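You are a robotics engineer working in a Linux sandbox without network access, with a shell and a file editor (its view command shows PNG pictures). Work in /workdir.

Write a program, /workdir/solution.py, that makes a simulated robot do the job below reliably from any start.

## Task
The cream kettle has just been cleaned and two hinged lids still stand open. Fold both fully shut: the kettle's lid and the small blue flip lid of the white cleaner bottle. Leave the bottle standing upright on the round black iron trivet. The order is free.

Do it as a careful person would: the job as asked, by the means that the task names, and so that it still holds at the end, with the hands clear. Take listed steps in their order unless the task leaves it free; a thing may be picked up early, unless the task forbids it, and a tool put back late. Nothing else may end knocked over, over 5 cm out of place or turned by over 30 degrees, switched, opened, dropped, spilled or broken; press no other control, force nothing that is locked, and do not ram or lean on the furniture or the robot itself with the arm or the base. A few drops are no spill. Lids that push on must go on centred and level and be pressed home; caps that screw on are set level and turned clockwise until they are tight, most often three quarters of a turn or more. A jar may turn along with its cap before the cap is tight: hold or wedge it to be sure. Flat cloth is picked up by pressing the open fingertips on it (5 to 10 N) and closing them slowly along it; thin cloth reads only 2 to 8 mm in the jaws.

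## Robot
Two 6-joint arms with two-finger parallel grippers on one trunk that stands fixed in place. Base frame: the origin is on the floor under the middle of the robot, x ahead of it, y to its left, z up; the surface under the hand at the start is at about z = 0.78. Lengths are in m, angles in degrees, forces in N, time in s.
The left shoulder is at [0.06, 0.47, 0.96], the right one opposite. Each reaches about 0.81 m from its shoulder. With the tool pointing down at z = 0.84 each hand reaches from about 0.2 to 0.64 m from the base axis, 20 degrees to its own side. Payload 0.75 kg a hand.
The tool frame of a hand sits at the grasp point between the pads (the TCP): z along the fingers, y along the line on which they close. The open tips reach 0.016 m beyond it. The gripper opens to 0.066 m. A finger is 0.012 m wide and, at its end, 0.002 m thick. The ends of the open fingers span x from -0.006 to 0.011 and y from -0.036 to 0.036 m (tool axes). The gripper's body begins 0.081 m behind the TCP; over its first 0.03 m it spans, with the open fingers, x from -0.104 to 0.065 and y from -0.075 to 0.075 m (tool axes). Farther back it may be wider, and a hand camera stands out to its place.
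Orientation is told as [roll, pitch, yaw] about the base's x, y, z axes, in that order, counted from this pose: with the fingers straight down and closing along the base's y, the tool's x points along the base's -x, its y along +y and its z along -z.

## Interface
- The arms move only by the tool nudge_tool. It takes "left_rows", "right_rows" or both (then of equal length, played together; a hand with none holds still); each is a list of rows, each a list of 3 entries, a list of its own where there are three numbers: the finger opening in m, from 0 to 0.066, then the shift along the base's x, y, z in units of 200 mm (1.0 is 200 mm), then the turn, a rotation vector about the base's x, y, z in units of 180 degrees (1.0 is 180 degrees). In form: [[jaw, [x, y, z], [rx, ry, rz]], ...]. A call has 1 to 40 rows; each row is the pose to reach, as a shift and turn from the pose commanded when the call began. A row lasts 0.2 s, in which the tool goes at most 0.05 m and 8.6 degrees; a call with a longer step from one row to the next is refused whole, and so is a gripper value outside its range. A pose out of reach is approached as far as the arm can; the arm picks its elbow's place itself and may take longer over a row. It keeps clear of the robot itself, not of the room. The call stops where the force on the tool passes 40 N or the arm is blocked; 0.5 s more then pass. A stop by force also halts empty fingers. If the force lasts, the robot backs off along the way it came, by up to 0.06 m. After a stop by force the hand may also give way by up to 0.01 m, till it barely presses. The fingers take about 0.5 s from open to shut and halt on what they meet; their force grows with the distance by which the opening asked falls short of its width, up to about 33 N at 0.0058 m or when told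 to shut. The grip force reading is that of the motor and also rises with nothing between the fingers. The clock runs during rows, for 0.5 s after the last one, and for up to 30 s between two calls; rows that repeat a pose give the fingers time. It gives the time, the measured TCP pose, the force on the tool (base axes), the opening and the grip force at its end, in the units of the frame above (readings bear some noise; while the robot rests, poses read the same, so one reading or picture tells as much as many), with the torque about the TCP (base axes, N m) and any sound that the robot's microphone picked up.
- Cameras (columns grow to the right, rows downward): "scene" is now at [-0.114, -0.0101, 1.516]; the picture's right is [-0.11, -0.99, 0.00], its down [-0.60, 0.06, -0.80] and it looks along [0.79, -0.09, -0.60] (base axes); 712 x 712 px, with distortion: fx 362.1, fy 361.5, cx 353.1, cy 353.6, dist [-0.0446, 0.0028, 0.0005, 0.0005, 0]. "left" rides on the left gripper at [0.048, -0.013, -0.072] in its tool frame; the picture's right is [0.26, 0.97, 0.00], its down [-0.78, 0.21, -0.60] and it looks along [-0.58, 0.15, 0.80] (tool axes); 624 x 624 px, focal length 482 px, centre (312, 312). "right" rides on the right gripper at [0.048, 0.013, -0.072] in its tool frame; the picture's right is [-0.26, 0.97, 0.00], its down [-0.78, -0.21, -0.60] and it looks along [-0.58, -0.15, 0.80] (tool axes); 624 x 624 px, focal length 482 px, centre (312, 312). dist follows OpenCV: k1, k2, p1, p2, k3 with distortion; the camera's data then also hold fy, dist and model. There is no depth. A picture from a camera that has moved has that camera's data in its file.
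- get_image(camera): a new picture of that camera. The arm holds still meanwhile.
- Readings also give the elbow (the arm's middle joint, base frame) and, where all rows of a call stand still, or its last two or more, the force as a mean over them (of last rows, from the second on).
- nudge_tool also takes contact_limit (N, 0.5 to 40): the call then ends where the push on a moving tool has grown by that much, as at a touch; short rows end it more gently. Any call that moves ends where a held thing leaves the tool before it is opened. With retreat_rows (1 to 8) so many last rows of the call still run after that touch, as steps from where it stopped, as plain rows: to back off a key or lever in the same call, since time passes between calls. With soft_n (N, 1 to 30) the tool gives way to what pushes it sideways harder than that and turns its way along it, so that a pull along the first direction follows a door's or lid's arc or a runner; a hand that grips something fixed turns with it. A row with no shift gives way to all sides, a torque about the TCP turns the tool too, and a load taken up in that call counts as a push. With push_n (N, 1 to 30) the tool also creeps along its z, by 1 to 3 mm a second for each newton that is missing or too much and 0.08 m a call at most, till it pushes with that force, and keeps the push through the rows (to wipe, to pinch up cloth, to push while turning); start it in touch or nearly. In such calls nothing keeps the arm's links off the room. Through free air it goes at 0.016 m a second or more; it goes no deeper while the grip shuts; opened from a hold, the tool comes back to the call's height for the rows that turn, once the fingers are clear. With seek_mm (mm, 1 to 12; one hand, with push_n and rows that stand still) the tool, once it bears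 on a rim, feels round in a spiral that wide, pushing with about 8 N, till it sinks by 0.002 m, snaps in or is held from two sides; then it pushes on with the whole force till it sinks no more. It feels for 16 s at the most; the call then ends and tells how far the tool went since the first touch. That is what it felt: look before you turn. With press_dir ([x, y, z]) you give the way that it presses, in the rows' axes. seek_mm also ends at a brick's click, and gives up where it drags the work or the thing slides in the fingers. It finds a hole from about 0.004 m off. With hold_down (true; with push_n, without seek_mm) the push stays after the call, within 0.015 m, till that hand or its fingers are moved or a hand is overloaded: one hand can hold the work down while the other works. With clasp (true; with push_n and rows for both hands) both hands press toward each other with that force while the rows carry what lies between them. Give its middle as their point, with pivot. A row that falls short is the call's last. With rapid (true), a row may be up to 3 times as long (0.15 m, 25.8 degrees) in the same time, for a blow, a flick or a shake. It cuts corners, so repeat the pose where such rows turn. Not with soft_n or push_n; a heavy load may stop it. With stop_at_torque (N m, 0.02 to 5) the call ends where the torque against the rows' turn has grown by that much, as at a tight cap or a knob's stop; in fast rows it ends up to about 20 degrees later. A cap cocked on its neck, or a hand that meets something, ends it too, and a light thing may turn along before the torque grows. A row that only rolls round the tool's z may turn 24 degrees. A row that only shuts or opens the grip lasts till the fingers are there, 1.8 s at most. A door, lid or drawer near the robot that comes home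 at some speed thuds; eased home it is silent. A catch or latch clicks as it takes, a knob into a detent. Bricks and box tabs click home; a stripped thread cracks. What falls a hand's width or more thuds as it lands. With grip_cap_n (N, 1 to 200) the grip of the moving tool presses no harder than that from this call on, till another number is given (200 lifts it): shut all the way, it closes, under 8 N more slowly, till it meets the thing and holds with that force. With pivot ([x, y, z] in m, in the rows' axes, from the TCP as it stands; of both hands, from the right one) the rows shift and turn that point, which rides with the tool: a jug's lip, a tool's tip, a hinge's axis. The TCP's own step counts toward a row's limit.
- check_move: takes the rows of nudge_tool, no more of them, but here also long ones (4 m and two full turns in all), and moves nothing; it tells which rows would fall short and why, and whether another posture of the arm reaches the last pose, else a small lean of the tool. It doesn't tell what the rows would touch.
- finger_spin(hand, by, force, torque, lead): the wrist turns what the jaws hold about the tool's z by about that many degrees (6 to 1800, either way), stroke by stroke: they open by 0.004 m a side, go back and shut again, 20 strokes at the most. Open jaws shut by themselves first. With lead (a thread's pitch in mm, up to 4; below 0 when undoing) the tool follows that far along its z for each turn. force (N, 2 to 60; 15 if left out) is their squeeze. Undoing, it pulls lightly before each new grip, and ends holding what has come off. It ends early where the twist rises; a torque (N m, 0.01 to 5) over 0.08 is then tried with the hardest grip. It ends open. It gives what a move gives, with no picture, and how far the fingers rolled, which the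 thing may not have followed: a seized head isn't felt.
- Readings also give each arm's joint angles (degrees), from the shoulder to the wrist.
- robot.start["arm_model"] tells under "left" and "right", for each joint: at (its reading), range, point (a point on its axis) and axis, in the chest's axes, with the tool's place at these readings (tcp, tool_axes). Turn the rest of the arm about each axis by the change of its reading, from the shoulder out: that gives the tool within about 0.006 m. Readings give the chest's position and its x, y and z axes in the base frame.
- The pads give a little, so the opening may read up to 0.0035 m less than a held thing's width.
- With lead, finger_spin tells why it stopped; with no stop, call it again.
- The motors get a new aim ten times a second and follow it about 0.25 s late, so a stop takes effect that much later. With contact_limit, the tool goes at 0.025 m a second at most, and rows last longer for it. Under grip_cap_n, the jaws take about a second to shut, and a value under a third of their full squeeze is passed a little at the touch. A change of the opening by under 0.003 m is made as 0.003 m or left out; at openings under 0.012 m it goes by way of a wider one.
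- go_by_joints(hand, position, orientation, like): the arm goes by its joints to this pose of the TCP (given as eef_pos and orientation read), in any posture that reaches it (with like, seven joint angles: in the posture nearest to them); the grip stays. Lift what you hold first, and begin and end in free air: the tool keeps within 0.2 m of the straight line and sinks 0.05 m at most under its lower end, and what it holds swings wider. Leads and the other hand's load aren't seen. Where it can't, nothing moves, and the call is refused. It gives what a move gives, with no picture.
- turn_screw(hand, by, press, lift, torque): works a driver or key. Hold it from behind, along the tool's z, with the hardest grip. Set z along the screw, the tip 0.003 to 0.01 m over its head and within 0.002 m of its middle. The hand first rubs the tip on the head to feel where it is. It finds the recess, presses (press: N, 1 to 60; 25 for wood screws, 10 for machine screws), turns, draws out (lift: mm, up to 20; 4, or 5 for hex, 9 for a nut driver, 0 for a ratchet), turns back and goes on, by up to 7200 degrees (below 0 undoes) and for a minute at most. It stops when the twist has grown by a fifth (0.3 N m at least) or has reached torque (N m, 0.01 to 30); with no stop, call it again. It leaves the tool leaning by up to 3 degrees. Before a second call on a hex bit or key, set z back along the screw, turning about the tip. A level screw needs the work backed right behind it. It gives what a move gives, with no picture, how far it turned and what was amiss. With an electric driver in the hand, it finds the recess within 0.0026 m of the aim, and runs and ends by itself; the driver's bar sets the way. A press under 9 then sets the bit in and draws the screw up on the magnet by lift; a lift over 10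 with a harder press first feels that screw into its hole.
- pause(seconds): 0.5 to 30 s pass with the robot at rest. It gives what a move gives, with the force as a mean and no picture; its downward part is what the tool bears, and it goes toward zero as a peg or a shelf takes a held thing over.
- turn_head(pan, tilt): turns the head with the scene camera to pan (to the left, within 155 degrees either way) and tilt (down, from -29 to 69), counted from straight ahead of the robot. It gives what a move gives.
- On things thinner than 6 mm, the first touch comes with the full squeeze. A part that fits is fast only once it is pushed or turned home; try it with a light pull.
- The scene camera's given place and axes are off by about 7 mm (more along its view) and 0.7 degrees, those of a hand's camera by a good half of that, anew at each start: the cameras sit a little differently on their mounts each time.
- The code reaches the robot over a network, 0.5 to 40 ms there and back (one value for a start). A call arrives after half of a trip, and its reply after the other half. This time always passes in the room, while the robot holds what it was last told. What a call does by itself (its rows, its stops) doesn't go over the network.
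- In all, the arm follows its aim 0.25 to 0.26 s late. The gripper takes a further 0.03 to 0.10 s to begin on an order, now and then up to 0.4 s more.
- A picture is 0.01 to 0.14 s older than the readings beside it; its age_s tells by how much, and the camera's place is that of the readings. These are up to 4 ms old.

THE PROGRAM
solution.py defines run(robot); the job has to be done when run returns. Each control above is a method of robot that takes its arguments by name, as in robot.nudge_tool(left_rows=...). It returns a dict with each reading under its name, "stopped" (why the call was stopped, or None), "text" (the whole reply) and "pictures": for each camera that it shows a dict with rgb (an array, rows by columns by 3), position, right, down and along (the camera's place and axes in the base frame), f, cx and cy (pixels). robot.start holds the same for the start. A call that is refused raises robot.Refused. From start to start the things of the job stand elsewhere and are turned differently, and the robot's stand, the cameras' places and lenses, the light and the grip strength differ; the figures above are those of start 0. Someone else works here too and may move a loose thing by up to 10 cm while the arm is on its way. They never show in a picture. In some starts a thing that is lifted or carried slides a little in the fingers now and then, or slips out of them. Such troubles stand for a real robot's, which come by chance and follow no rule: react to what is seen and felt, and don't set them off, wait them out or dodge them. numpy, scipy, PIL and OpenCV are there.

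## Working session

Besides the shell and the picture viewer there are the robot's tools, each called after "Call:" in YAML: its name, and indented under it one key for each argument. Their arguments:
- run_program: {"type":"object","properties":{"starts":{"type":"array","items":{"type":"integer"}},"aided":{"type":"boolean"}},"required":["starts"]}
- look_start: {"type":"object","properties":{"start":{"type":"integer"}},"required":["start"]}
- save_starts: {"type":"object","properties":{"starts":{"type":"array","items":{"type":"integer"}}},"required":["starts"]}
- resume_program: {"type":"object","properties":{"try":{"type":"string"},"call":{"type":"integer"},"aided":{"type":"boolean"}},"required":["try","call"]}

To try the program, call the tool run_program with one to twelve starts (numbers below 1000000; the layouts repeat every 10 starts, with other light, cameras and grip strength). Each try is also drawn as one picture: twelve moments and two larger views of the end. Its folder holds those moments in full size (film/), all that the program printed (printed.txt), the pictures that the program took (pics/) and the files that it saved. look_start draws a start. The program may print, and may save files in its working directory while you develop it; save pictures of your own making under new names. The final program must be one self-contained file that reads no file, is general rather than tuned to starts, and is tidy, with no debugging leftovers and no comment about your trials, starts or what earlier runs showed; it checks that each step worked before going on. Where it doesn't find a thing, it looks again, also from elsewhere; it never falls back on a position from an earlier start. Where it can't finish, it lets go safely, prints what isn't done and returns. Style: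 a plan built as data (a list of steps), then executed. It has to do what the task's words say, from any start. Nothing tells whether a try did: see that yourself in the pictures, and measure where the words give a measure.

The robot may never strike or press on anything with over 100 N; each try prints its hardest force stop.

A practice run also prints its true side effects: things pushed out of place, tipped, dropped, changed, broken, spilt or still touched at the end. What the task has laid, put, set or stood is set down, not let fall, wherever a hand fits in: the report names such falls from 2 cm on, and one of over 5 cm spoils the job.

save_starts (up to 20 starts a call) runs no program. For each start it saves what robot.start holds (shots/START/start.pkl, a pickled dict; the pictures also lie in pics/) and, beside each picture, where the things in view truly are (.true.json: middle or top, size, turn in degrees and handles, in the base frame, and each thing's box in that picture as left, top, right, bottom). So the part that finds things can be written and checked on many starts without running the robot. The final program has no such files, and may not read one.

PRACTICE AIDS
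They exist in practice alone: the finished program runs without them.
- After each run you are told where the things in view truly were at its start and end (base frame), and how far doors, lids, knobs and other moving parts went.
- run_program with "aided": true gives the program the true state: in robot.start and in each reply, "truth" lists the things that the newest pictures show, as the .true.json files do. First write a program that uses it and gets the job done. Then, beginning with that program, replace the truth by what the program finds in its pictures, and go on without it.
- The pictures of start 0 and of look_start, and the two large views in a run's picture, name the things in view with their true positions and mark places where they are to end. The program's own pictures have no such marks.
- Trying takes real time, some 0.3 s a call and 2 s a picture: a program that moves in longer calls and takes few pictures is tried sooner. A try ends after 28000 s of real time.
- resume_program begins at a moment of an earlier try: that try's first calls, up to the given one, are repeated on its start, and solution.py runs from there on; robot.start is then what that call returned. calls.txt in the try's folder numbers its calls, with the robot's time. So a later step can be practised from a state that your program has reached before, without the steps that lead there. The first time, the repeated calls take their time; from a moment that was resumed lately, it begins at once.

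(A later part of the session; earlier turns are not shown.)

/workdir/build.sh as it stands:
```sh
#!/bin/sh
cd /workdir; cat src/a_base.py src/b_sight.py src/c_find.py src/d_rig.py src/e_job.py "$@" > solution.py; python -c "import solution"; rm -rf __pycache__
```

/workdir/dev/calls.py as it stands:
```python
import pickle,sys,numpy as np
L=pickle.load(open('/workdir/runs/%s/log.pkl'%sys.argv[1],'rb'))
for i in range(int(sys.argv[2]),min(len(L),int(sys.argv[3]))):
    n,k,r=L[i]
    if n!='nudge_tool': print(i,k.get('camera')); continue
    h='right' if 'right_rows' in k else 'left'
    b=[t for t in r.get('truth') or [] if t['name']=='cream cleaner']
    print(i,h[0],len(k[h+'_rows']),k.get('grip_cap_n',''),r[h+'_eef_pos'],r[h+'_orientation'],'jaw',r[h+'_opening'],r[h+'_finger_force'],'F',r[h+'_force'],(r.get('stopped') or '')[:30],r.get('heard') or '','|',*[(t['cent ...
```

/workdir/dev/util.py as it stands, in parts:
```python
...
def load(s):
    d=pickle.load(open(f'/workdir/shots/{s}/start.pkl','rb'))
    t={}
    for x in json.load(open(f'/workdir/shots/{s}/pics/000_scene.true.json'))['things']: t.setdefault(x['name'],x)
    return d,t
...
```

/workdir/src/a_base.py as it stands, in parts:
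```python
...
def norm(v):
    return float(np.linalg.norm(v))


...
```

```bash
cd /workdir/dev; python calls.py 016_start48 143 200 2>&1 | cut -c1-200; python - <<'E'
import pickle,numpy as np
L=pickle.load(open('/workdir/runs/016_start48/log.pkl','rb'))
for i in (97,100,156,157,158,159,160):
    n,k,r=L[i]; print(i,r['right_joint angles'],r['right_torque']); print(np.round([np.r_[np.array(x[1])*200,np.array(x[2])*180] for x in k['right_rows']],1))
E
```

```text
143 right
144 r 18  [0.505, -0.1592, 1.0383] [-4.0, -51.5, 39.4] jaw 0.0659 0.1 F [1.0, 1.2, 8.2]   | ([0.563, -0.128, 0.883], 73.0, 0)
145 right
146 scene
147 r 6  [0.5412, -0.1386, 1.005] [-4.8, -51.4, 40.2] jaw 0.0659 0.0 F [-13.4, -10.4, -0.5]   | ([0.563, -0.128, 0.883], 73.0, 0)
148 right
149 scene
150 r 6  [0.5643, -0.1184, 0.9803] [-4.5, -51.3, 40.4] jaw 0.0659 0.0 F [-14.2, -11.0, -0.6]   | ([0.563, -0.128, 0.883], 73.0, 0)
151 r 2  [0.5644, -0.1222, 0.9794] [-4.1, -49.8, 39.7] jaw 0.0659 0.1 F [-8.0, -5.6, -5.6]   | ([0.563, -0.128, 0.883], 73.0, 0)
152 r 2  [0.5639, -0.12, 0.982] [-4.1, -49.7, 40.0] jaw 0.0659 0.1 F [-6.5, -3.4, -5.6]   | ([0.563, -0.128, 0.883], 73.0, 0)
153 r 2  [0.5656, -0.1234, 0.9812] [-4.0, -49.6, 39.5] jaw 0.0659 0.0 F [11.0, 8.3, 2.7]   | ([0.563, -0.128, 0.883], 73.0, 0)
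154 r 4 8 [0.5652, -0.1233, 0.9813] [-4.0, -49.5, 39.6] jaw 0.0371 7.3 F [4.3, 4.4, 0.5]   | ([0.564, -0.129, 0.883], 73.0, 1)
155 r 4 8 [0.5652, -0.1233, 0.9813] [-4.0, -49.5, 39.6] jaw 0.0371 7.8 F [4.0, 4.6, -0.7]   | ([0.564, -0.129, 0.883], 73.0, 1)
156 r 4 200 [0.5647, -0.1232, 0.981] [-4.1, -49.5, 39.9] jaw 0.0367 25.5 F [5.5, 5.2, 0.5]   | ([0.564, -0.129, 0.883], 73.0, 1)
157 r 9  [0.5644, -0.1234, 0.9948] [-3.7, -46.9, 39.3] jaw 0.0367 25.3 F [1.2, 2.1, -18.0]   | ([0.561, -0.131, 0.897], 73.0, 2)
158 r 6  [0.5682, -0.1229, 1.0047] [-3.9, -48.6, 39.6] jaw 0.0367 25.8 F [10.2, 7.6, -18.3]   | ([0.567, -0.129, 0.907], 73.0, 1)
159 r 4  [0.5674, -0.1224, 1.0042] [-3.8, -48.5, 39.5] jaw 0.0367 25.2 F [1.7, 1.7, -0.7] stopped in row 3 (right hand):  | ([0.566, -0.128, 0.906], 73.0, 1)
160 r 3  [0.5661, -0.1237, 0.985] [-3.9, -47.1, 39.6] jaw 0.0367 25.1 F [-0.7, -0.3, -0.6]   | ([0.563, -0.131, 0.887], 73.0, 2)
161 r 2  [0.5668, -0.1233, 0.9813] [-3.9, -47.1, 39.6] jaw 0.0367 25.2 F [2.3, 1.7, 2.5]   | ([0.563, -0.131, 0.883], 73.0, 2)
162 r 2  [0.5676, -0.1227, 0.9811] [-4.0, -47.6, 39.6] jaw 0.0367 25.3 F [2.7, 2.2, 5.4]   | ([0.564, -0.131, 0.883], 73.0, 2)
163 r 2  [0.5686, -0.1219, 0.981] [-4.1, -48.4, 39.7] jaw 0.0367 24.9 F [6.3, 5.0, 7.7]   | ([0.565, -0.13, 0.884], 73.0, 2)
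164 r 4  [0.5683, -0.1216, 0.9806] [-4.0, -48.4, 39.6] jaw 0.0464 0.1 F [2.2, -0.5, 4.3]   | ([0.56, -0.131, 0.883], 73.0, 0)
165 r 4  [0.568, -0.1219, 0.9799] [-4.0, -48.3, 39.6] jaw 0.0655 0.1 F [1.3, 0.6, 4.3]   | ([0.56, -0.131, 0.883], 73.0, 0)
166 r 9  [0.5182, -0.16, 1.038] [-3.6, -47.8, 39.1] jaw 0.0655 0.1 F [16.0, 11.8, 1.2]   | ([0.56, -0.131, 0.883], 73.0, 0)
167 r 17  [0.2039, -0.3242, 1.2452] [-5.1, -13.2, 62.8] jaw 0.0655 0.0 F [2.8, 0.8, -9.8]   | ([0.56, -0.131, 0.883], 73.0, 0)
168 scene
169 left
170 right
171 r 18  [0.5048, -0.1636, 1.0356] [-4.9, -51.3, 40.1] jaw 0.0655 0.1 F [-3.3, -0.3, 6.3]   | ([0.56, -0.131, 0.883], 73.0, 0)
172 right
173 scene
174 r 6  [0.538, -0.1414, 1.0069] [-3.9, -51.9, 39.4] jaw 0.0655 0.1 F [-14.4, -8.6, -0.4]   | ([0.56, -0.131, 0.883], 73.0, 0)
175 right
176 scene
177 r 6  [0.5614, -0.1224, 0.9836] [-4.6, -51.7, 40.2] jaw 0.0655 0.0 F [-15.4, -10.3, -1.7]   | ([0.56, -0.131, 0.883], 73.0, 0)
178 r 2  [0.5594, -0.126, 0.9799] [-4.3, -49.6, 39.6] jaw 0.0655 0.0 F [-1.4, 0.2, -1.5]   | ([0.56, -0.131, 0.883], 73.0, 0)
179 r 2  [0.5598, -0.123, 0.9826] [-4.2, -50.5, 40.1] jaw 0.0655 0.1 F [-0.7, -0.9, -2.0]   | ([0.56, -0.131, 0.883], 73.0, 0)
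180 r 2  [0.5605, -0.1272, 0.9808] [-3.9, -49.8, 39.3] jaw 0.0655 0.1 F [-5.6, -2.1, -4.4]   | ([0.56, -0.131, 0.883], 73.0, 0)
181 r 4 8 [0.56, -0.1263, 0.9814] [-3.9, -49.8, 39.4] jaw 0.0378 8.3 F [-0.8, 1.5, 0.1]   | ([0.561, -0.132, 0.883], 73.0, 1)
182 r 4 8 [0.56, -0.1264, 0.9814] [-3.9, -49.8, 39.3] jaw 0.0378 7.9 F [-0.6, 0.5, -0.5]   | ([0.561, -0.132, 0.883], 73.0, 1)
183 r 4 200 [0.5601, -0.1264, 0.9814] [-4.0, -49.8, 39.4] jaw 0.0378 25.2 F [-3.8, -2.0, -1.3]   | ([0.561, -0.132, 0.883], 73.0, 1)
184 r 8  [0.5597, -0.129, 0.9921] [-4.1, -47.1, 39.0] jaw 0.0374 25.4 F [2.7, 0.2, -17.7]   | ([0.561, -0.136, 0.893], 73.0, 1)
185 r 6  [0.5602, -0.1236, 1.0187] [-4.1, -50.0, 39.9] jaw 0.0374 25.1 F [7.0, 5.5, -14.1]   | ([0.565, -0.127, 0.92], 74.0, 3)
186 right
187 scene
188 r 14  [0.5075, 0.0104, 1.0252] [-5.9, -49.8, 53.1] jaw 0.0374 25.2 F [-18.1, -21.5, -12.9]   | ([0.514, 0.005, 0.927], 86.0, 3)
189 r 2  [0.5106, 0.0119, 1.0155] [-4.8, -49.1, 52.2] jaw 0.0374 25.1 F [-20.3, -19.4, -11.5]   | ([0.515, 0.007, 0.918], 86.0, 2)
190 right
191 scene
192 scene
193 left
194 r 7  [0.511, 0.0127, 1.0025] [-5.2, -49.3, 53.0] jaw 0.0374 25.3 F [2.2, 1.7, 0.5]   | ([0.516, 0.007, 0.904], 86.0, 2)
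195 r 2  [0.5114, 0.0132, 0.9993] [-5.3, -49.9, 53.0] jaw 0.0374 24.7 F [8.9, 8.9, 3.9]   | ([0.516, 0.007, 0.901], 86.0, 2)
196 r 2  [0.5117, 0.0138, 0.9992] [-5.3, -50.4, 53.1] jaw 0.0374 25.1 F [7.7, 8.1, 6.0]   | ([0.516, 0.008, 0.901], 86.0, 1)
197 r 2  [0.5121, 0.0147, 0.9989] [-5.6, -51.0, 53.3] jaw 0.0374 25.3 F [7.9, 8.3, 7.4]   | ([0.517, 0.008, 0.901], 86.0, 1)
198 r 4  [0.5112, 0.0144, 0.9972] [-5.3, -50.7, 53.0] jaw 0.0456 0.1 F [4.8, 4.8, 4.4]   | ([0.518, 0.009, 0.901], 86.0, 0)
199 r 4  [0.511, 0.0143, 0.9963] [-5.3, -50.4, 53.1] jaw 0.0655 0.1 F [-7.0, -8.0, 0.2]   | ([0.518, 0.009, 0.901], 86.0, 0)
97 [20.9, 35.1, 0.0, 63.7, 45.4, 69.4, 105.7] [-0.33, -0.48, -0.26]
[[ -1.3  -7.1   0.5   0.9   2.5   0.1]
 [ -2.4 -11.8   1.1   1.7   4.5   0. ]
 [ -3.4 -16.5   1.7   2.5   6.5   0. ]
 [ -4.4 -21.2   2.3   3.3   8.4   0. ]
 [ -4.4 -21.2   2.3   3.3   8.4   0. ]]
100 [21.2, 34.3, 0.0, 68.2, 46.2, 63.9, 99.4] [0.1, -0.52, -0.33]
[[-2.6  0.1 19.8  0.9 -5.7  0.2]
 [-1.8 -1.1 21.2  1.2 -9.4  0.2]
 [-1.8 -1.1 21.2  1.2 -9.4  0.2]]
156 [34.5, 24.2, 0.0, 85.0, 0.0, 21.2, -3.5] [0.02, -0.17, 0.03]
[[0. 0. 0. 0. 0. 0.]
 [0. 0. 0. 0. 0. 0.]
 [0. 0. 0. 0. 0. 0.]
 [0. 0. 0. 0. 0. 0.]]
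157 [34.6, 24.1, 0.0, 81.2, -0.6, 27.8, -2.7] [0.25, -0.49, 0.03]
[[ 0.1  1.9 20.8  0.9 -1.3  0.1]
 [-0.   1.6 25.2  0.9 -1.3  0.1]
 [-0.2  1.5 29.6  0.9 -1.3  0. ]
 [-0.3  1.3 34.   0.9 -1.3  0. ]
 [-0.4  1.1 38.4  0.9 -1.3 -0. ]
 [-0.6  1.  42.8  0.9 -1.3 -0. ]
 [-0.7  0.8 47.1  0.9 -1.3 -0. ]
 [-0.9  0.6 51.5  0.9 -1.3 -0.1]
 [-0.9  0.6 51.5  0.9 -1.3 -0.1]]
158 [34.3, 23.6, 0.0, 80.7, 0.1, 27.0, -3.6] [-0.15, 0.09, -0.01]
[[ 1.1  0.6  6.   0.4 -1.1  0.2]
 [ 0.9  0.8 10.5  0.9 -1.4  0.2]
 [ 1.8 -0.7 14.9  1.2 -1.9  0.1]
 [ 1.8 -0.8 19.3  1.5 -2.3  0.1]
 [ 1.8 -1.  23.7  1.8 -2.8  0.1]
 [ 1.8 -1.  23.7  1.8 -2.8  0.1]]
159 [34.4, 23.6, 0.0, 80.8, -0.1, 27.0, -3.3] [0.06, -0.22, -0.01]
[[-5.3  0.5 -3.3 -0.4  0.6  0.2]
 [-6.5  0.3  0.3 -0.3  0.4  0.2]
 [-7.6  0.2  3.8 -0.1  0.1  0.2]
 [-7.6  0.2  3.8 -0.1  0.1  0.2]]
160 [34.4, 24.7, 0.0, 82.1, -0.3, 26.0, -3.3] [-0.07, -0.04, 0.03]
[[ -0.5  -0.3  -4.7  -0.    0.1   0. ]
 [  0.3   0.3 -18.7  -0.6   1.    0. ]
 [  0.3   0.3 -18.7  -0.6   1.    0. ]]
```

```bash
cd /workdir/dev; cat > moved.py <<'E'
import pickle,sys,glob,numpy as np
for run in sys.argv[1:]:
    L=pickle.load(open('/workdir/runs/%s/log.pkl'%run,'rb'))
    last={}
    for i,(n,k,r) in enumerate(L):
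        for t in r.get('truth') or []:
            c=t.get('centre') or t.get('top')
            if c is None: continue
            nm=t['name']
            if 'cream cleaner' in nm and '-b' not in sys.argv: 
                # report only jumps while no hand holds it
                held=any(0.015<r.get(h+'_opening',0)<0.05 for h in ('left','right'))
                if nm in last and not held and np.linalg.norm(np.subtract(c,last[nm]))>0.02 and 'lid' not in nm: print(run,i,n,nm,last[nm],'->',c,t.get('tilt'))
                last[nm]=c; continue
            if 'lid' in nm: continue
            if nm in last and np.linalg.norm(np.subtract(c,last[nm]))>0.004: print(run,i,n,nm,last[nm],'->',c)
            last[nm]=c
E
python moved.py $(ls ../runs | grep -E '^01[0-6]') 2>&1 | cut -c1-160 | head -80
```

```text
010_start0 7 nudge_tool trivet [0.47, 0.02, 0.798] -> [0.47, 0.02, 0.789]
010_start0 8 get_image trivet [0.47, 0.02, 0.789] -> [0.47, 0.02, 0.798]
010_start0 8 get_image trivet [0.47, 0.02, 0.798] -> [0.47, 0.02, 0.789]
010_start0 9 nudge_tool trivet [0.47, 0.02, 0.789] -> [0.47, 0.02, 0.798]
010_start0 9 nudge_tool trivet [0.47, 0.02, 0.798] -> [0.47, 0.02, 0.789]
010_start0 10 get_image trivet [0.47, 0.02, 0.789] -> [0.47, 0.02, 0.798]
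010_start0 10 get_image trivet [0.47, 0.02, 0.798] -> [0.47, 0.02, 0.789]
010_start0 11 nudge_tool trivet [0.47, 0.02, 0.789] -> [0.47, 0.02, 0.798]
010_start0 14 nudge_tool trivet [0.47, 0.02, 0.798] -> [0.47, 0.02, 0.789]
010_start0 15 get_image trivet [0.47, 0.02, 0.789] -> [0.47, 0.02, 0.798]
010_start0 15 get_image trivet [0.47, 0.02, 0.798] -> [0.47, 0.02, 0.789]
010_start0 16 nudge_tool trivet [0.47, 0.02, 0.789] -> [0.47, 0.02, 0.798]
010_start0 21 nudge_tool trivet [0.47, 0.02, 0.798] -> [0.47, 0.02, 0.789]
010_start0 21 nudge_tool small dal lump [0.794, 0.084, 0.851] -> [0.81, 0.07, 0.85]
010_start0 22 get_image trivet [0.47, 0.02, 0.789] -> [0.47, 0.02, 0.798]
010_start0 22 get_image trivet [0.47, 0.02, 0.798] -> [0.47, 0.02, 0.789]
010_start0 22 get_image small dal lump [0.81, 0.07, 0.85] -> [0.794, 0.084, 0.851]
010_start0 23 get_image trivet [0.47, 0.02, 0.789] -> [0.47, 0.02, 0.798]
010_start0 23 get_image trivet [0.47, 0.02, 0.798] -> [0.47, 0.02, 0.789]
010_start0 24 nudge_tool trivet [0.47, 0.02, 0.789] -> [0.47, 0.02, 0.798]
010_start0 24 nudge_tool trivet [0.47, 0.02, 0.798] -> [0.47, 0.02, 0.789]
010_start0 25 nudge_tool trivet [0.47, 0.02, 0.789] -> [0.47, 0.02, 0.798]
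010_start0 25 nudge_tool trivet [0.47, 0.02, 0.798] -> [0.47, 0.02, 0.789]
010_start0 26 nudge_tool trivet [0.47, 0.02, 0.789] -> [0.47, 0.02, 0.798]
010_start0 26 nudge_tool trivet [0.47, 0.02, 0.798] -> [0.47, 0.02, 0.789]
010_start0 27 nudge_tool trivet [0.47, 0.02, 0.789] -> [0.47, 0.02, 0.798]
010_start0 27 nudge_tool trivet [0.47, 0.02, 0.798] -> [0.47, 0.02, 0.789]
010_start0 28 nudge_tool trivet [0.47, 0.02, 0.789] -> [0.47, 0.02, 0.798]
010_start0 28 nudge_tool trivet [0.47, 0.02, 0.798] -> [0.47, 0.02, 0.789]
010_start0 29 nudge_tool trivet [0.47, 0.02, 0.789] -> [0.47, 0.02, 0.798]
010_start0 33 nudge_tool trivet [0.47, 0.02, 0.798] -> [0.47, 0.02, 0.789]
010_start0 34 get_image trivet [0.47, 0.02, 0.789] -> [0.47, 0.02, 0.798]
010_start0 34 get_image trivet [0.47, 0.02, 0.798] -> [0.47, 0.02, 0.789]
010_start0 35 get_image trivet [0.47, 0.02, 0.789] -> [0.47, 0.02, 0.798]
010_start0 35 get_image trivet [0.47, 0.02, 0.798] -> [0.47, 0.02, 0.789]
010_start0 36 nudge_tool trivet [0.47, 0.02, 0.789] -> [0.47, 0.02, 0.798]
010_start0 36 nudge_tool trivet [0.47, 0.02, 0.798] -> [0.47, 0.02, 0.789]
010_start0 37 nudge_tool trivet [0.47, 0.02, 0.789] -> [0.47, 0.02, 0.798]
010_start0 37 nudge_tool trivet [0.47, 0.02, 0.798] -> [0.47, 0.02, 0.789]
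010_start0 38 nudge_tool trivet [0.47, 0.02, 0.789] -> [0.47, 0.02, 0.798]
010_start0 38 nudge_tool trivet [0.47, 0.02, 0.798] -> [0.47, 0.02, 0.789]
010_start0 39 nudge_tool trivet [0.47, 0.02, 0.789] -> [0.47, 0.02, 0.798]
010_start0 39 nudge_tool trivet [0.47, 0.02, 0.798] -> [0.47, 0.02, 0.789]
010_start0 40 nudge_tool trivet [0.47, 0.02, 0.789] -> [0.47, 0.02, 0.798]
010_start0 40 nudge_tool trivet [0.47, 0.02, 0.798] -> [0.47, 0.02, 0.789]
010_start0 41 nudge_tool trivet [0.47, 0.02, 0.789] -> [0.47, 0.02, 0.798]
010_start0 41 nudge_tool trivet [0.47, 0.02, 0.798] -> [0.47, 0.02, 0.789]
010_start0 42 nudge_tool trivet [0.47, 0.02, 0.789] -> [0.47, 0.02, 0.798]
010_start0 46 nudge_tool trivet [0.47, 0.02, 0.798] -> [0.47, 0.02, 0.789]
010_start0 47 get_image trivet [0.47, 0.02, 0.789] -> [0.47, 0.02, 0.798]
010_start0 47 get_image trivet [0.47, 0.02, 0.798] -> [0.47, 0.02, 0.789]
010_start0 48 get_image trivet [0.47, 0.02, 0.789] -> [0.47, 0.02, 0.798]
010_start0 48 get_image trivet [0.47, 0.02, 0.798] -> [0.47, 0.02, 0.789]
010_start0 49 nudge_tool trivet [0.47, 0.02, 0.789] -> [0.47, 0.02, 0.798]
010_start0 49 nudge_tool trivet [0.47, 0.02, 0.798] -> [0.47, 0.02, 0.789]
010_start0 50 get_image trivet [0.47, 0.02, 0.789] -> [0.47, 0.02, 0.798]
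010_start0 50 get_image trivet [0.47, 0.02, 0.798] -> [0.47, 0.02, 0.789]
010_start0 51 get_image trivet [0.47, 0.02, 0.789] -> [0.47, 0.02, 0.798]
010_start0 51 get_image trivet [0.47, 0.02, 0.798] -> [0.47, 0.02, 0.789]
010_start0 52 nudge_tool trivet [0.47, 0.02, 0.789] -> [0.47, 0.02, 0.798]
010_start0 52 nudge_tool trivet [0.47, 0.02, 0.798] -> [0.47, 0.02, 0.789]
010_start0 53 nudge_tool trivet [0.47, 0.02, 0.789] -> [0.47, 0.02, 0.798]
010_start0 53 nudge_tool trivet [0.47, 0.02, 0.798] -> [0.47, 0.02, 0.789]
010_start0 54 nudge_tool trivet [0.47, 0.02, 0.789] -> [0.47, 0.02, 0.798]
010_start0 54 nudge_tool trivet [0.47, 0.02, 0.798] -> [0.47, 0.02, 0.789]
010_start0 55 nudge_tool trivet [0.47, 0.02, 0.789] -> [0.47, 0.02, 0.798]
010_start0 55 nudge_tool trivet [0.47, 0.02, 0.798] -> [0.47, 0.02, 0.789]
010_start0 56 nudge_tool trivet [0.47, 0.02, 0.789] -> [0.47, 0.02, 0.798]
010_start0 56 nudge_tool trivet [0.47, 0.02, 0.798] -> [0.47, 0.02, 0.789]
010_start0 57 nudge_tool trivet [0.47, 0.02, 0.789] -> [0.47, 0.02, 0.798]
010_start0 57 nudge_tool trivet [0.47, 0.02, 0.798] -> [0.47, 0.02, 0.789]
010_start0 58 get_image trivet [0.47, 0.02, 0.789] -> [0.47, 0.02, 0.798]
010_start0 58 get_image trivet [0.47, 0.02, 0.798] -> [0.47, 0.02, 0.789]
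010_start0 59 get_image trivet [0.47, 0.02, 0.789] -> [0.47, 0.02, 0.798]
010_start0 59 get_image trivet [0.47, 0.02, 0.798] -> [0.47, 0.02, 0.789]
010_start0 60 nudge_tool trivet [0.47, 0.02, 0.789] -> [0.47, 0.02, 0.798]
010_start0 60 nudge_tool trivet [0.47, 0.02, 0.798] -> [0.47, 0.02, 0.789]
010_start0 61 get_image trivet [0.47, 0.02, 0.789] -> [0.47, 0.02, 0.798]
010_start0 61 get_image trivet [0.47, 0.02, 0.798] -> [0.47, 0.02, 0.789]
010_start0 62 get_image trivet [0.47, 0.02, 0.789] -> [0.47, 0.02, 0.798]
```

```bash
cd /workdir/dev; cat > moved.py <<'E'
import pickle,sys,glob,numpy as np
for run in sys.argv[1:]:
    L=pickle.load(open('/workdir/runs/%s/log.pkl'%run,'rb'))
    last={}; out=[]
    for i,(n,k,r) in enumerate(L):
        for t in r.get('truth') or []:
            c=t.get('centre') or t.get('top')
            nm=t['name']
            if c is None or 'lid' in nm or c[0]>0.7 : continue
            held=any(0.015<r.get(h+'_opening',0)<0.05 for h in ('left','right'))
            d=np.linalg.norm(np.subtract(c,last[nm])[:2]) if nm in last else 0
            if d>0.01 and not (nm=='cream cleaner' and (held or d<0.02)): out.append('%s %d %s %s %s->%s tilt %s'%(run,i,n[:5],nm,last[nm],c,t.get('tilt')))
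            last[nm]=c
    print('\n'.join(out[:5]) if out else '',end='\n' if out else '')
E
python moved.py $(ls ../runs | grep -E '^01[0-6]') 2>&1 | cut -c1-140 | head -60
```

```text
013_start40 73 nudge cream cleaner [0.469, -0.085, 0.9]->[0.454, -0.246, 0.803] tilt 90
013_start40 124 nudge cream cleaner [0.533, -0.1, 0.803]->[0.625, -0.004, 0.941] tilt 24
013_start40 125 nudge cream cleaner [0.625, -0.004, 0.941]->[0.64, 0.012, 0.941] tilt 25
013_start40 128 nudge cream cleaner [0.636, 0.007, 0.941]->[0.605, -0.056, 0.803] tilt 90
013_start41 71 nudge cream cleaner [0.416, -0.098, 0.92]->[0.288, -0.193, 0.803] tilt 90
013_start42 74 nudge cream cleaner [0.476, -0.219, 0.901]->[0.482, -0.371, 0.803] tilt 90
013_start42 151 nudge cream cleaner [0.429, -0.271, 0.803]->[0.331, -0.273, 0.803] tilt 90
013_start42 182 nudge cream cleaner [0.228, -0.224, 0.92]->[0.313, -0.244, 0.803] tilt 90
013_start43 72 nudge cream cleaner [0.469, -0.076, 0.901]->[0.513, -0.218, 0.803] tilt 90
014_start40 69 nudge cream cleaner [0.482, -0.081, 0.9]->[0.475, -0.21, 0.803] tilt 90
014_start40 83 nudge cream cleaner [0.474, -0.211, 0.803]->[0.456, -0.142, 0.884] tilt 3
014_start42 72 nudge cream cleaner [0.482, -0.22, 0.901]->[0.496, -0.361, 0.803] tilt 90
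014_start43 69 nudge cream cleaner [0.472, -0.079, 0.9]->[0.512, -0.21, 0.803] tilt 90
014_start43 83 nudge cream cleaner [0.511, -0.21, 0.803]->[0.5, -0.14, 0.884] tilt 13
014_start43 84 nudge cream cleaner [0.5, -0.14, 0.884]->[0.52, -0.234, 0.803] tilt 90
014_start43 101 nudge cream cleaner [0.52, -0.234, 0.803]->[0.49, -0.124, 0.884] tilt 7
015_start40 73 nudge cream cleaner [0.477, -0.085, 0.9]->[0.449, -0.218, 0.803] tilt 90
015_start40 88 nudge cream cleaner [0.448, -0.218, 0.803]->[0.451, -0.142, 0.884] tilt 7
015_start43 73 nudge cream cleaner [0.469, -0.082, 0.9]->[0.517, -0.219, 0.803] tilt 90
015_start43 89 nudge cream cleaner [0.516, -0.219, 0.803]->[0.501, -0.146, 0.884] tilt 13
015_start43 90 nudge cream cleaner [0.501, -0.146, 0.884]->[0.524, -0.235, 0.803] tilt 90
015_start43 105 nudge cream cleaner [0.523, -0.235, 0.803]->[0.506, -0.172, 0.883] tilt 20
015_start43 106 nudge cream cleaner [0.506, -0.172, 0.883]->[0.51, -0.192, 0.884] tilt 16
015_start44 75 nudge cream cleaner [0.452, -0.106, 0.919]->[0.316, -0.207, 0.803] tilt 90
015_start44 91 nudge cream cleaner [0.316, -0.207, 0.803]->[0.41, -0.172, 0.884] tilt 9
015_start45 72 nudge cream cleaner [0.467, -0.075, 0.925]->[0.504, -0.22, 0.803] tilt 90
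015_start45 88 nudge cream cleaner [0.501, -0.22, 0.803]->[0.495, -0.155, 0.882] tilt 22
015_start45 89 nudge cream cleaner [0.495, -0.155, 0.882]->[0.503, -0.229, 0.803] tilt 90
015_start45 104 nudge cream cleaner [0.502, -0.229, 0.803]->[0.492, -0.168, 0.882] tilt 22
015_start45 105 nudge cream cleaner [0.492, -0.168, 0.882]->[0.505, -0.24, 0.803] tilt 90
016_start40 71 nudge cream cleaner [0.476, -0.085, 0.9]->[0.452, -0.218, 0.803] tilt 90
016_start43 71 nudge cream cleaner [0.467, -0.083, 0.9]->[0.503, -0.211, 0.803] tilt 90
016_start44 71 nudge cream cleaner [0.449, -0.109, 0.918]->[0.346, -0.204, 0.803] tilt 90
016_start45 72 nudge cream cleaner [0.462, -0.075, 0.929]->[0.48, -0.222, 0.803] tilt 90
016_start47 74 nudge cream cleaner [0.453, -0.178, 0.921]->[0.362, -0.309, 0.803] tilt 90
016_start47 80 nudge turner [0.33, -0.5, 0.79]->[0.284, -0.514, 0.788] tilt 1
016_start48 73 nudge cream cleaner [0.502, -0.067, 0.923]->[0.54, -0.225, 0.804] tilt 90
016_start48 101 nudge cream cleaner [0.542, -0.123, 0.884]->[0.466, -0.115, 0.803] tilt 90
```

```bash
cd /workdir; ./build.sh dev/spy.py; tail -5 solution.py
```

```text
    global SPY
    SPY=Spy(robot); LINES.clear(); MINS.clear()
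    try: _run(SPY)
    finally:
        say(MINS); pickle.dump(SPY.log,open('log.pkl','wb')); open('notes.txt','w').write('\n'.join(LINES)+'\n')
```

Call:
run_program:
  starts: [50,51,52,53,54,55,56,57,58,59]
  aided: true

```text
start 50: the program ran to its end; ended at 217 s after 84 calls; force stops 0; side effects: none; picture: runs/017_start50/film.png
truly, at the start (base frame, m): kettle lid middle [0.471, 0.177, 1.036], turned to 82.0 degrees (shut 0.0, open 82.0); cream cleaner flip lid middle [0.5, -0.196, 1.002], turned to 120.0 degrees (shut 0.0, open 150.0); cream cleaner middle [0.482, -0.224, 0.883], turned -33.0 degrees; trivet top [0.47, 0.02, 0.798], turned -90.0 degrees; wooden spatula middle [0.33, 0.65, 0.786], turned -90.0 degrees; trivet middle [0.47, 0.02, 0.789], turned -90.0 degrees; kettle middle [0.47, 0.199, 0.878], turned -90.0 degrees
truly, at the end (base frame, m): kettle lid middle [0.471, 0.227, 0.979], turned to -0.0 degrees (shut 0.0, open 82.0); cream cleaner flip lid middle [0.465, 0.007, 1.008], turned to -0.0 degrees (shut 0.0, open 150.0); cream cleaner middle [0.466, 0.008, 0.901], turned -14.0 degrees; trivet top [0.47, 0.02, 0.798], turned -90.0 degrees
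truly, parts that move: kettle lid turns from 0 (shut) to 82 (open) degrees: 82 at the start, -0 to 82 on the way, -0 at the end; cream cleaner flip lid turns from 0 (shut) to 150 (open) degrees: 120 at the start, -0 to 120 on the way, -0 at the end; kettle switch turns from 0 (shut) to 14 (open) degrees: 0 at the start, 0 to 0 on the way, 0 at the end; hob minus key slides from 0 (shut) to 2 (open) mm: -0 at the start, -0 to -0 on the way, -0 at the end; hob plus key slides from 0 (shut) to 2 (open) mm: -0 at the start, -0 to -0 on the way, -0 at the end; hob power key slides from 0 (shut) to 2 (open) mm: -0 at the start, -0 to -0 on the way, -0 at the end
The job is done.

start 51: the program ran to its end; ended at 207 s after 84 calls; force stops 0; side effects: none; picture: runs/017_start51/film.png
truly, at the start (base frame, m): kettle lid middle [0.471, 0.127, 1.036], turned to 82.0 degrees (shut 0.0, open 82.0); cream cleaner flip lid middle [0.286, -0.23, 1.002], turned to 120.0 degrees (shut 0.0, open 150.0); cream cleaner middle [0.319, -0.227, 0.883], turned 94.0 degrees; trivet top [0.47, -0.03, 0.798], turned -90.0 degrees; wooden spatula middle [0.33, 0.6, 0.786], turned -90.0 degrees; trivet middle [0.47, -0.03, 0.789], turned -90.0 degrees
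truly, at the end (base frame, m): kettle lid middle [0.471, 0.177, 0.979], turned to -0.0 degrees (shut 0.0, open 82.0); cream cleaner flip lid middle [0.472, -0.036, 1.008], turned to -0.0 degrees (shut 0.0, open 150.0); cream cleaner middle [0.472, -0.036, 0.901], turned 95.0 degrees; trivet top [0.47, -0.03, 0.798], turned -90.0 degrees
truly, parts that move: kettle lid turns from 0 (shut) to 82 (open) degrees: 82 at the start, -0 to 82 on the way, -0 at the end; cream cleaner flip lid turns from 0 (shut) to 150 (open) degrees: 120 at the start, -0 to 120 on the way, -0 at the end; kettle switch turns from 0 (shut) to 14 (open) degrees: 0 at the start, 0 to 0 on the way, 0 at the end; hob minus key slides from 0 (shut) to 2 (open) mm: -0 at the start, -0 to -0 on the way, -0 at the end; hob plus key slides from 0 (shut) to 2 (open) mm: -0 at the start, -0 to -0 on the way, -0 at the end; hob power key slides from 0 (shut) to 2 (open) mm: -0 at the start, -0 to -0 on the way, -0 at the end
The job is done.

start 52: the program ran to its end; ended at 214 s after 85 calls; force stops 0; side effects: none; picture: runs/017_start52/film.png
truly, at the start (base frame, m): kettle lid middle [0.471, 0.077, 1.036], turned to 82.0 degrees (shut 0.0, open 82.0); cream cleaner flip lid middle [0.466, -0.327, 1.002], turned to 120.0 degrees (shut 0.0, open 150.0); cream cleaner middle [0.482, -0.297, 0.883], turned 152.0 degrees; trivet top [0.456, -0.131, 0.798], turned 6.0 degrees; wooden spatula middle [0.33, 0.55, 0.786], turned -90.0 degrees; trivet middle [0.456, -0.131, 0.789], turned 6.0 degrees
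truly, at the end (base frame, m): kettle lid middle [0.471, 0.126, 0.979], turned to -0.0 degrees (shut 0.0, open 82.0); cream cleaner flip lid middle [0.454, -0.126, 1.008], turned to -0.0 degrees (shut 0.0, open 150.0); cream cleaner middle [0.454, -0.127, 0.901], turned 170.0 degrees; trivet top [0.456, -0.131, 0.798], turned 6.0 degrees
truly, parts that move: kettle lid turns from 0 (shut) to 82 (open) degrees: 82 at the start, -0 to 82 on the way, -0 at the end; cream cleaner flip lid turns from 0 (shut) to 150 (open) degrees: 120 at the start, -0 to 120 on the way, -0 at the end; kettle switch turns from 0 (shut) to 14 (open) degrees: 0 at the start, 0 to 0 on the way, 0 at the end; hob minus key slides from 0 (shut) to 2 (open) mm: -0 at the start, -0 to -0 on the way, -0 at the end; hob power key slides from 0 (shut) to 2 (open) mm: -0 at the start, -0 to -0 on the way, -0 at the end; hob plus key slides from 0 (shut) to 2 (open) mm: -0 at the start, -0 to -0 on the way, -0 at the end
The job is done.

start 53: the program ran to its end; ended at 251 s after 99 calls; force stops 0; side effects: none; picture: runs/017_start53/film.png
truly, at the start (base frame, m): kettle lid middle [0.471, 0.177, 1.036], turned to 82.0 degrees (shut 0.0, open 82.0); cream cleaner flip lid middle [0.427, -0.172, 1.002], turned to 120.0 degrees (shut 0.0, open 150.0); cream cleaner middle [0.455, -0.191, 0.883], turned 55.0 degrees; trivet top [0.47, 0.02, 0.798], turned -90.0 degrees; kettle switch middle [0.373, 0.174, 0.802], turned to 0.0 degrees (shut 0.0, open 14.0); kettle middle [0.47, 0.198, 0.878], turned -90.0 degrees; trivet middle [0.47, 0.02, 0.789], turned -90.0 degrees
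truly, at the end (base frame, m): kettle lid middle [0.471, 0.226, 0.979], turned to -0.0 degrees (shut 0.0, open 82.0); cream cleaner flip lid middle [0.47, 0.011, 1.008], turned to -0.0 degrees (shut 0.0, open 150.0); cream cleaner middle [0.47, 0.011, 0.901], turned 65.0 degrees; trivet top [0.47, 0.02, 0.798], turned -90.0 degrees
truly, parts that move: kettle lid turns from 0 (shut) to 82 (open) degrees: 82 at the start, -0 to 82 on the way, -0 at the end; cream cleaner flip lid turns from 0 (shut) to 150 (open) degrees: 120 at the start, -0 to 120 on the way, -0 at the end; kettle switch turns from 0 (shut) to 14 (open) degrees: 0 at the start, 0 to 0 on the way, 0 at the end; hob minus key slides from 0 (shut) to 2 (open) mm: -0 at the start, -0 to -0 on the way, -0 at the end; hob plus key slides from 0 (shut) to 2 (open) mm: -0 at the start, -0 to -0 on the way, -0 at the end; hob power key slides from 0 (shut) to 2 (open) mm: -0 at the start, -0 to -0 on the way, -0 at the end
Setback in seeing that the bottle stands on the trivet: the right hand was stopped: stopped in row 8 (right hand): the held thing left the tool; the commanded pose is now the measured one.
The job is done.

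start 54: the program ran to its end; ended at 214 s after 86 calls; force stops 0; side effects: none; picture: runs/017_start54/film.png
truly, at the start (base frame, m): kettle lid middle [0.521, 0.127, 1.036], turned to 82.0 degrees (shut 0.0, open 82.0); cream cleaner flip lid middle [0.394, -0.186, 1.002], turned to 120.0 degrees (shut 0.0, open 150.0); cream cleaner middle [0.366, -0.204, 0.883], turned -57.0 degrees; trivet top [0.52, -0.03, 0.798], turned -90.0 degrees; wooden spatula middle [0.38, 0.6, 0.786], turned -90.0 degrees
truly, at the end (base frame, m): kettle lid middle [0.521, 0.176, 0.979], turned to -0.0 degrees (shut 0.0, open 82.0); cream cleaner flip lid middle [0.512, -0.043, 1.008], turned to -0.0 degrees (shut 0.0, open 150.0); cream cleaner middle [0.513, -0.043, 0.901], turned -55.0 degrees; trivet top [0.52, -0.03, 0.798], turned -90.0 degrees
truly, parts that move: kettle lid turns from 0 (shut) to 82 (open) degrees: 82 at the start, -0 to 82 on the way, -0 at the end; cream cleaner flip lid turns from 0 (shut) to 150 (open) degrees: 120 at the start, -0 to 120 on the way, -0 at the end; kettle switch turns from 0 (shut) to 14 (open) degrees: 0 at the start, 0 to 0 on the way, 0 at the end; hob minus key slides from 0 (shut) to 2 (open) mm: -0 at the start, -0 to -0 on the way, -0 at the end; hob plus key slides from 0 (shut) to 2 (open) mm: -0 at the start, -0 to -0 on the way, -0 at the end; hob power key slides from 0 (shut) to 2 (open) mm: -0 at the start, -0 to -0 on the way, -0 at the end
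The job is done.

start 55: the program ran to its end; ended at 209 s after 82 calls; force stops 0; side effects: none; picture: runs/017_start55/film.png
truly, at the start (base frame, m): kettle lid middle [0.471, 0.177, 1.036], turned to 82.0 degrees (shut 0.0, open 82.0); cream cleaner flip lid middle [0.488, -0.168, 1.002], turned to 120.0 degrees (shut 0.0, open 150.0); cream cleaner middle [0.475, -0.137, 0.883], turned -157.0 degrees; trivet top [0.47, 0.02, 0.798], turned -90.0 degrees; wooden spatula middle [0.33, 0.65, 0.786], turned -90.0 degrees
truly, at the end (base frame, m): kettle lid middle [0.471, 0.226, 0.979], turned to -0.0 degrees (shut 0.0, open 82.0); cream cleaner flip lid middle [0.462, 0.013, 1.008], turned to -0.0 degrees (shut 0.0, open 150.0); cream cleaner middle [0.462, 0.013, 0.901], turned -146.0 degrees; trivet top [0.47, 0.02, 0.798], turned -90.0 degrees
truly, parts that move: kettle lid turns from 0 (shut) to 82 (open) degrees: 82 at the start, -0 to 82 on the way, -0 at the end; cream cleaner flip lid turns from 0 (shut) to 150 (open) degrees: 120 at the start, -0 to 120 on the way, -0 at the end; kettle switch turns from 0 (shut) to 14 (open) degrees: 0 at the start, 0 to 0 on the way, 0 at the end; hob minus key slides from 0 (shut) to 2 (open) mm: -0 at the start, -0 to -0 on the way, -0 at the end; hob plus key slides from 0 (shut) to 2 (open) mm: -0 at the start, -0 to -0 on the way, -0 at the end; hob power key slides from 0 (shut) to 2 (open) mm: -0 at the start, -0 to -0 on the way, -0 at the end
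The job is done.

start 56: the program ran to its end; ended at 212 s after 83 calls; force stops 0; side effects: none; picture: runs/017_start56/film.png
truly, at the start (base frame, m): kettle lid middle [0.471, 0.077, 1.036], turned to 82.0 degrees (shut 0.0, open 82.0); cream cleaner flip lid middle [0.321, -0.259, 1.002], turned to 120.0 degrees (shut 0.0, open 150.0); cream cleaner middle [0.354, -0.26, 0.883], turned 89.0 degrees; trivet top [0.47, -0.08, 0.798], turned -90.0 degrees; wooden spatula middle [0.33, 0.55, 0.786], turned -90.0 degrees; trivet middle [0.47, -0.08, 0.789], turned -90.0 degrees
truly, at the end (base frame, m): kettle lid middle [0.471, 0.127, 0.979], turned to -0.0 degrees (shut 0.0, open 82.0); cream cleaner flip lid middle [0.465, -0.087, 1.008], turned to -0.0 degrees (shut 0.0, open 150.0); cream cleaner middle [0.465, -0.087, 0.901], turned 97.0 degrees; trivet top [0.47, -0.08, 0.798], turned -90.0 degrees
truly, parts that move: kettle lid turns from 0 (shut) to 82 (open) degrees: 82 at the start, -0 to 82 on the way, -0 at the end; cream cleaner flip lid turns from 0 (shut) to 150 (open) degrees: 120 at the start, -0 to 120 on the way, -0 at the end; kettle switch turns from 0 (shut) to 14 (open) degrees: 0 at the start, 0 to 0 on the way, 0 at the end; hob power key slides from 0 (shut) to 2 (open) mm: -0 at the start, -0 to -0 on the way, -0 at the end; hob plus key slides from 0 (shut) to 2 (open) mm: -0 at the start, -0 to -0 on the way, -0 at the end; hob minus key slides from 0 (shut) to 2 (open) mm: -0 at the start, -0 to -0 on the way, -0 at the end
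The job is done.

start 57: the program ran to its end; ended at 208 s after 80 calls; force stops 0; side effects: none; picture: runs/017_start57/film.png
truly, at the start (base frame, m): kettle lid middle [0.471, 0.077, 1.036], turned to 82.0 degrees (shut 0.0, open 82.0); cream cleaner flip lid middle [0.408, -0.263, 1.002], turned to 120.0 degrees (shut 0.0, open 150.0); cream cleaner middle [0.441, -0.268, 0.883], turned 82.0 degrees; trivet top [0.47, -0.08, 0.798], turned -90.0 degrees; wooden spatula middle [0.33, 0.55, 0.786], turned -90.0 degrees; turner middle [0.33, -0.5, 0.79], turned -90.0 degrees; trivet middle [0.47, -0.08, 0.789], turned -90.0 degrees
truly, at the end (base frame, m): kettle lid middle [0.471, 0.126, 0.979], turned to -0.0 degrees (shut 0.0, open 82.0); cream cleaner flip lid middle [0.468, -0.089, 1.008], turned to -0.0 degrees (shut 0.0, open 150.0); cream cleaner middle [0.468, -0.09, 0.901], turned 97.0 degrees; trivet top [0.47, -0.08, 0.798], turned -90.0 degrees
truly, parts that move: kettle lid turns from 0 (shut) to 82 (open) degrees: 82 at the start, -0 to 82 on the way, -0 at the end; cream cleaner flip lid turns from 0 (shut) to 150 (open) degrees: 120 at the start, -0 to 120 on the way, -0 at the end; kettle switch turns from 0 (shut) to 14 (open) degrees: 0 at the start, 0 to 0 on the way, 0 at the end; hob power key slides from 0 (shut) to 2 (open) mm: -0 at the start, -0 to -0 on the way, -0 at the end; hob plus key slides from 0 (shut) to 2 (open) mm: -0 at the start, -0 to -0 on the way, -0 at the end; hob minus key slides from 0 (shut) to 2 (open) mm: -0 at the start, -0 to -0 on the way, -0 at the end
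The job is done.

start 58: the program ran to its end; ended at 204 s after 82 calls; force stops 0; side effects: none; picture: runs/017_start58/film.png
truly, at the start (base frame, m): kettle lid middle [0.521, 0.177, 1.036], turned to 82.0 degrees (shut 0.0, open 82.0); cream cleaner flip lid middle [0.468, -0.151, 1.002], turned to 120.0 degrees (shut 0.0, open 150.0); cream cleaner middle [0.5, -0.16, 0.883], turned 74.0 degrees; trivet top [0.52, 0.02, 0.798], turned -90.0 degrees; wooden spatula middle [0.38, 0.65, 0.786], turned -90.0 degrees
truly, at the end (base frame, m): kettle lid middle [0.521, 0.226, 0.979], turned to -0.0 degrees (shut 0.0, open 82.0); cream cleaner flip lid middle [0.517, 0.002, 1.008], turned to -0.0 degrees (shut 0.0, open 150.0); cream cleaner middle [0.517, 0.002, 0.901], turned 56.0 degrees; trivet top [0.52, 0.02, 0.798], turned -90.0 degrees
truly, parts that move: kettle lid turns from 0 (shut) to 82 (open) degrees: 82 at the start, -0 to 82 on the way, -0 at the end; cream cleaner flip lid turns from 0 (shut) to 150 (open) degrees: 120 at the start, -0 to 120 on the way, -0 at the end; kettle switch turns from 0 (shut) to 14 (open) degrees: 0 at the start, 0 to 0 on the way, 0 at the end; hob minus key slides from 0 (shut) to 2 (open) mm: -0 at the start, -0 to -0 on the way, -0 at the end; hob plus key slides from 0 (shut) to 2 (open) mm: -0 at the start, -0 to -0 on the way, -0 at the end; hob power key slides from 0 (shut) to 2 (open) mm: -0 at the start, -0 to -0 on the way, -0 at the end
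The job is done.

start 59: the program ran to its end; ended at 207 s after 85 calls; force stops 0; side effects: none; picture: runs/017_start59/film.png
truly, at the start (base frame, m): kettle lid middle [0.471, 0.177, 1.036], turned to 82.0 degrees (shut 0.0, open 82.0); cream cleaner flip lid middle [0.412, -0.179, 1.002], turned to 120.0 degrees (shut 0.0, open 150.0); cream cleaner middle [0.445, -0.173, 0.883], turned 100.0 degrees; trivet top [0.47, 0.02, 0.798], turned -90.0 degrees; kettle switch middle [0.373, 0.175, 0.802], turned to 0.0 degrees (shut 0.0, open 14.0); kettle middle [0.47, 0.199, 0.878], turned -90.0 degrees; trivet middle [0.47, 0.02, 0.789], turned -90.0 degrees
truly, at the end (base frame, m): kettle lid middle [0.471, 0.227, 0.979], turned to -0.0 degrees (shut 0.0, open 82.0); cream cleaner flip lid middle [0.464, 0.014, 1.008], turned to -0.0 degrees (shut 0.0, open 150.0); cream cleaner middle [0.464, 0.014, 0.901], turned 114.0 degrees; trivet top [0.47, 0.02, 0.798], turned -90.0 degrees
truly, parts that move: kettle lid turns from 0 (shut) to 82 (open) degrees: 82 at the start, -0 to 82 on the way, -0 at the end; cream cleaner flip lid turns from 0 (shut) to 150 (open) degrees: 120 at the start, -0 to 120 on the way, -0 at the end; kettle switch turns from 0 (shut) to 14 (open) degrees: 0 at the start, 0 to 0 on the way, 0 at the end; hob minus key slides from 0 (shut) to 2 (open) mm: -0 at the start, -0 to -0 on the way, -0 at the end; hob plus key slides from 0 (shut) to 2 (open) mm: -0 at the start, -0 to -0 on the way, -0 at the end; hob power key slides from 0 (shut) to 2 (open) mm: -0 at the start, -0 to -0 on the way, -0 at the end
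The job is done.
```

```bash
cd /workdir/dev; grep -n "STEP\|stopped\|FAILED" ../runs/017_start53/notes.txt | cut -c1-160; python calls.py 017_start53 54 72 2>&1 | cut -c1-200; for r in 50 51 52 54 55 56 57 58 59; do echo $r $(grep STEP ../runs/017_start$r/notes.txt | sed 's/.*\(left\|right\) \[/\1 [/' | tr '\n' '|' | tr -s ' '); done
```

```text
4:[20] STEP the kettle's lid is shut left [ 41.  29.  36.  -2.  97. 124.] lean 20 slope 23 0.0s
10:[35] STEP the bottle's flip lid is shut right [ 47.  20.  62. -10.  96.  80.] lean 10 slope 3 0.0s
15:[52] STEP the bottle stands on the trivet right [ 35.  -9. 112.  -0.  37.   1.] lean 40  0.0s
18:[64] stopped in row 8 (right hand): the held thing left the tool; the commanded pose is now the measured one
20:[69] STEP the bottle stands on the trivet right [ 35. -10. 113.  -1.  37.   1.] lean 40  0.0s
54 right
55 scene
56 r 5  [0.4366, -0.202, 1.0094] [0.6, -40.2, 34.3] jaw 0.066 0.1 F [-10.2, -8.8, -1.2]   | ([0.455, -0.191, 0.883], 55.0, 0)
57 right
58 scene
59 r 6  [0.459, -0.1891, 0.9798] [0.4, -40.0, 34.0] jaw 0.066 0.1 F [-13.2, -6.8, 0.2]   | ([0.455, -0.191, 0.883], 55.0, 0)
60 r 4 8 [0.4605, -0.1881, 0.9803] [0.3, -40.3, 34.1] jaw 0.0412 6.5 F [-4.1, -2.0, 2.6]   | ([0.455, -0.191, 0.883], 55.0, 0)
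61 r 4 8 [0.4606, -0.188, 0.9803] [0.3, -40.4, 34.1] jaw 0.0412 5.5 F [-3.6, -2.2, 1.8]   | ([0.455, -0.191, 0.883], 55.0, 0)
62 r 4 200 [0.4606, -0.1879, 0.9803] [0.5, -40.4, 33.9] jaw 0.0404 31.3 F [-4.2, -3.4, 1.4]   | ([0.455, -0.191, 0.883], 55.0, 0)
63 r 4 200 [0.4607, -0.1878, 0.9803] [0.5, -40.4, 33.9] jaw 0.0404 31.4 F [-4.4, -2.6, 1.8]   | ([0.455, -0.191, 0.883], 55.0, 0)
64 r 8  [0.4586, -0.1888, 1.0162] [0.4, -40.4, 34.2] jaw 0.0 25.6 F [1.0, 1.7, 1.3] stopped in row 8 (right hand):  | ([0.454, -0.197, 0.883], 52.0, 0)
65 r 9  [0.414, -0.2206, 1.0774] [0.3, -40.1, 34.2] jaw 0.0 25.4 F [12.9, 7.0, 1.8]   | ([0.454, -0.198, 0.883], 52.0, 0)
66 r 13  [0.1984, -0.3299, 1.2418] [-3.5, -11.9, 59.5] jaw 0.066 0.0 F [3.2, 1.0, -6.4]   | ([0.454, -0.198, 0.883], 52.0, 0)
67 scene
68 left
69 right
70 r 14  [0.4106, -0.2276, 1.0461] [0.0, -40.0, 34.2] jaw 0.066 0.0 F [0.0, 1.1, 7.0]   | ([0.454, -0.198, 0.883], 52.0, 0)
71 right
50 left [ 43. 28. 38. -6. 96. 129.] lean 20 slope 23 0.0s|right [ 42. 43. 25. -24. 105. 143.] lean 20 slope 14 0.1s|right [ 32. -8. 111. -4. 37. -1.] lean 40 0.0s|
51 left [ 45. 24. 46. -2. 80. 133.] lean 30 slope 29 0.0s|right [ 56. -14. 106. -7. 82. 49.] lean 10 slope 3 0.0s|right [ 43. -28. 124. 1. 52. -4.] lean 30 0.1s|
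52 left [ 61. 36. 38. -43. 82. 147.] lean 50 slope 12 0.0s|right [ 13. 5. 83. 6. 86. -54.] lean 10 slope 3 0.0s|right [ 23. -14. 117. -1. 38. -4.] lean 40 0.0s|
54 left [ 53. 33. 43. -42. 77. 142.] lean 50 slope 11 0.0s|right [ 40. 34. 38. 0. 117. -158.] lean 10 slope 3 0.1s|right [ 41. -24. 126. -1. 39. 0.] lean 40 0.0s|
55 left [ 42. 25. 43. -2. 91. 134.] lean 20 slope 23 0.0s|right [ 29. 37. 33. 9. 108. -83.] lean 10 slope 3 0.0s|right [ 40. -1. 103. -1. 37. -3.] lean 40 0.0s|
56 left [ 63. 35. 38. -47. 81. 150.] lean 50 slope 12 0.0s|right [ 49. -13. 104. -10. 83. 47.] lean 10 slope 3 0.0s|right [ 36. -26. 121. -2. 55. -3.] lean 30 0.1s|
57 left [ 62. 33. 42. -44. 77. 150.] lean 50 slope 13 0.0s|right [36. -1. 91. -5. 84. 44.] lean 10 slope 3 0.0s|right [ 27. -19. 121. 1. 39. -1.] lean 40 0.0s|
58 left [ 40. 28. 40. -8. 83. 124.] lean 30 slope 28 0.0s|right [ 46. 28. 49. -11. 98. 59.] lean 10 slope 3 0.0s|right [ 21. 1. 107. 48. 39. -71.] lean 50 0.3s|
59 left [ 42. 29. 36. -4. 96. 123.] lean 20 slope 23 0.0s|right [44. 7. 79. -4. 85. 31.] lean 10 slope 3 0.0s|right [ 37. -10. 113. 3. 35. -2.] lean 40 0.0s|
```

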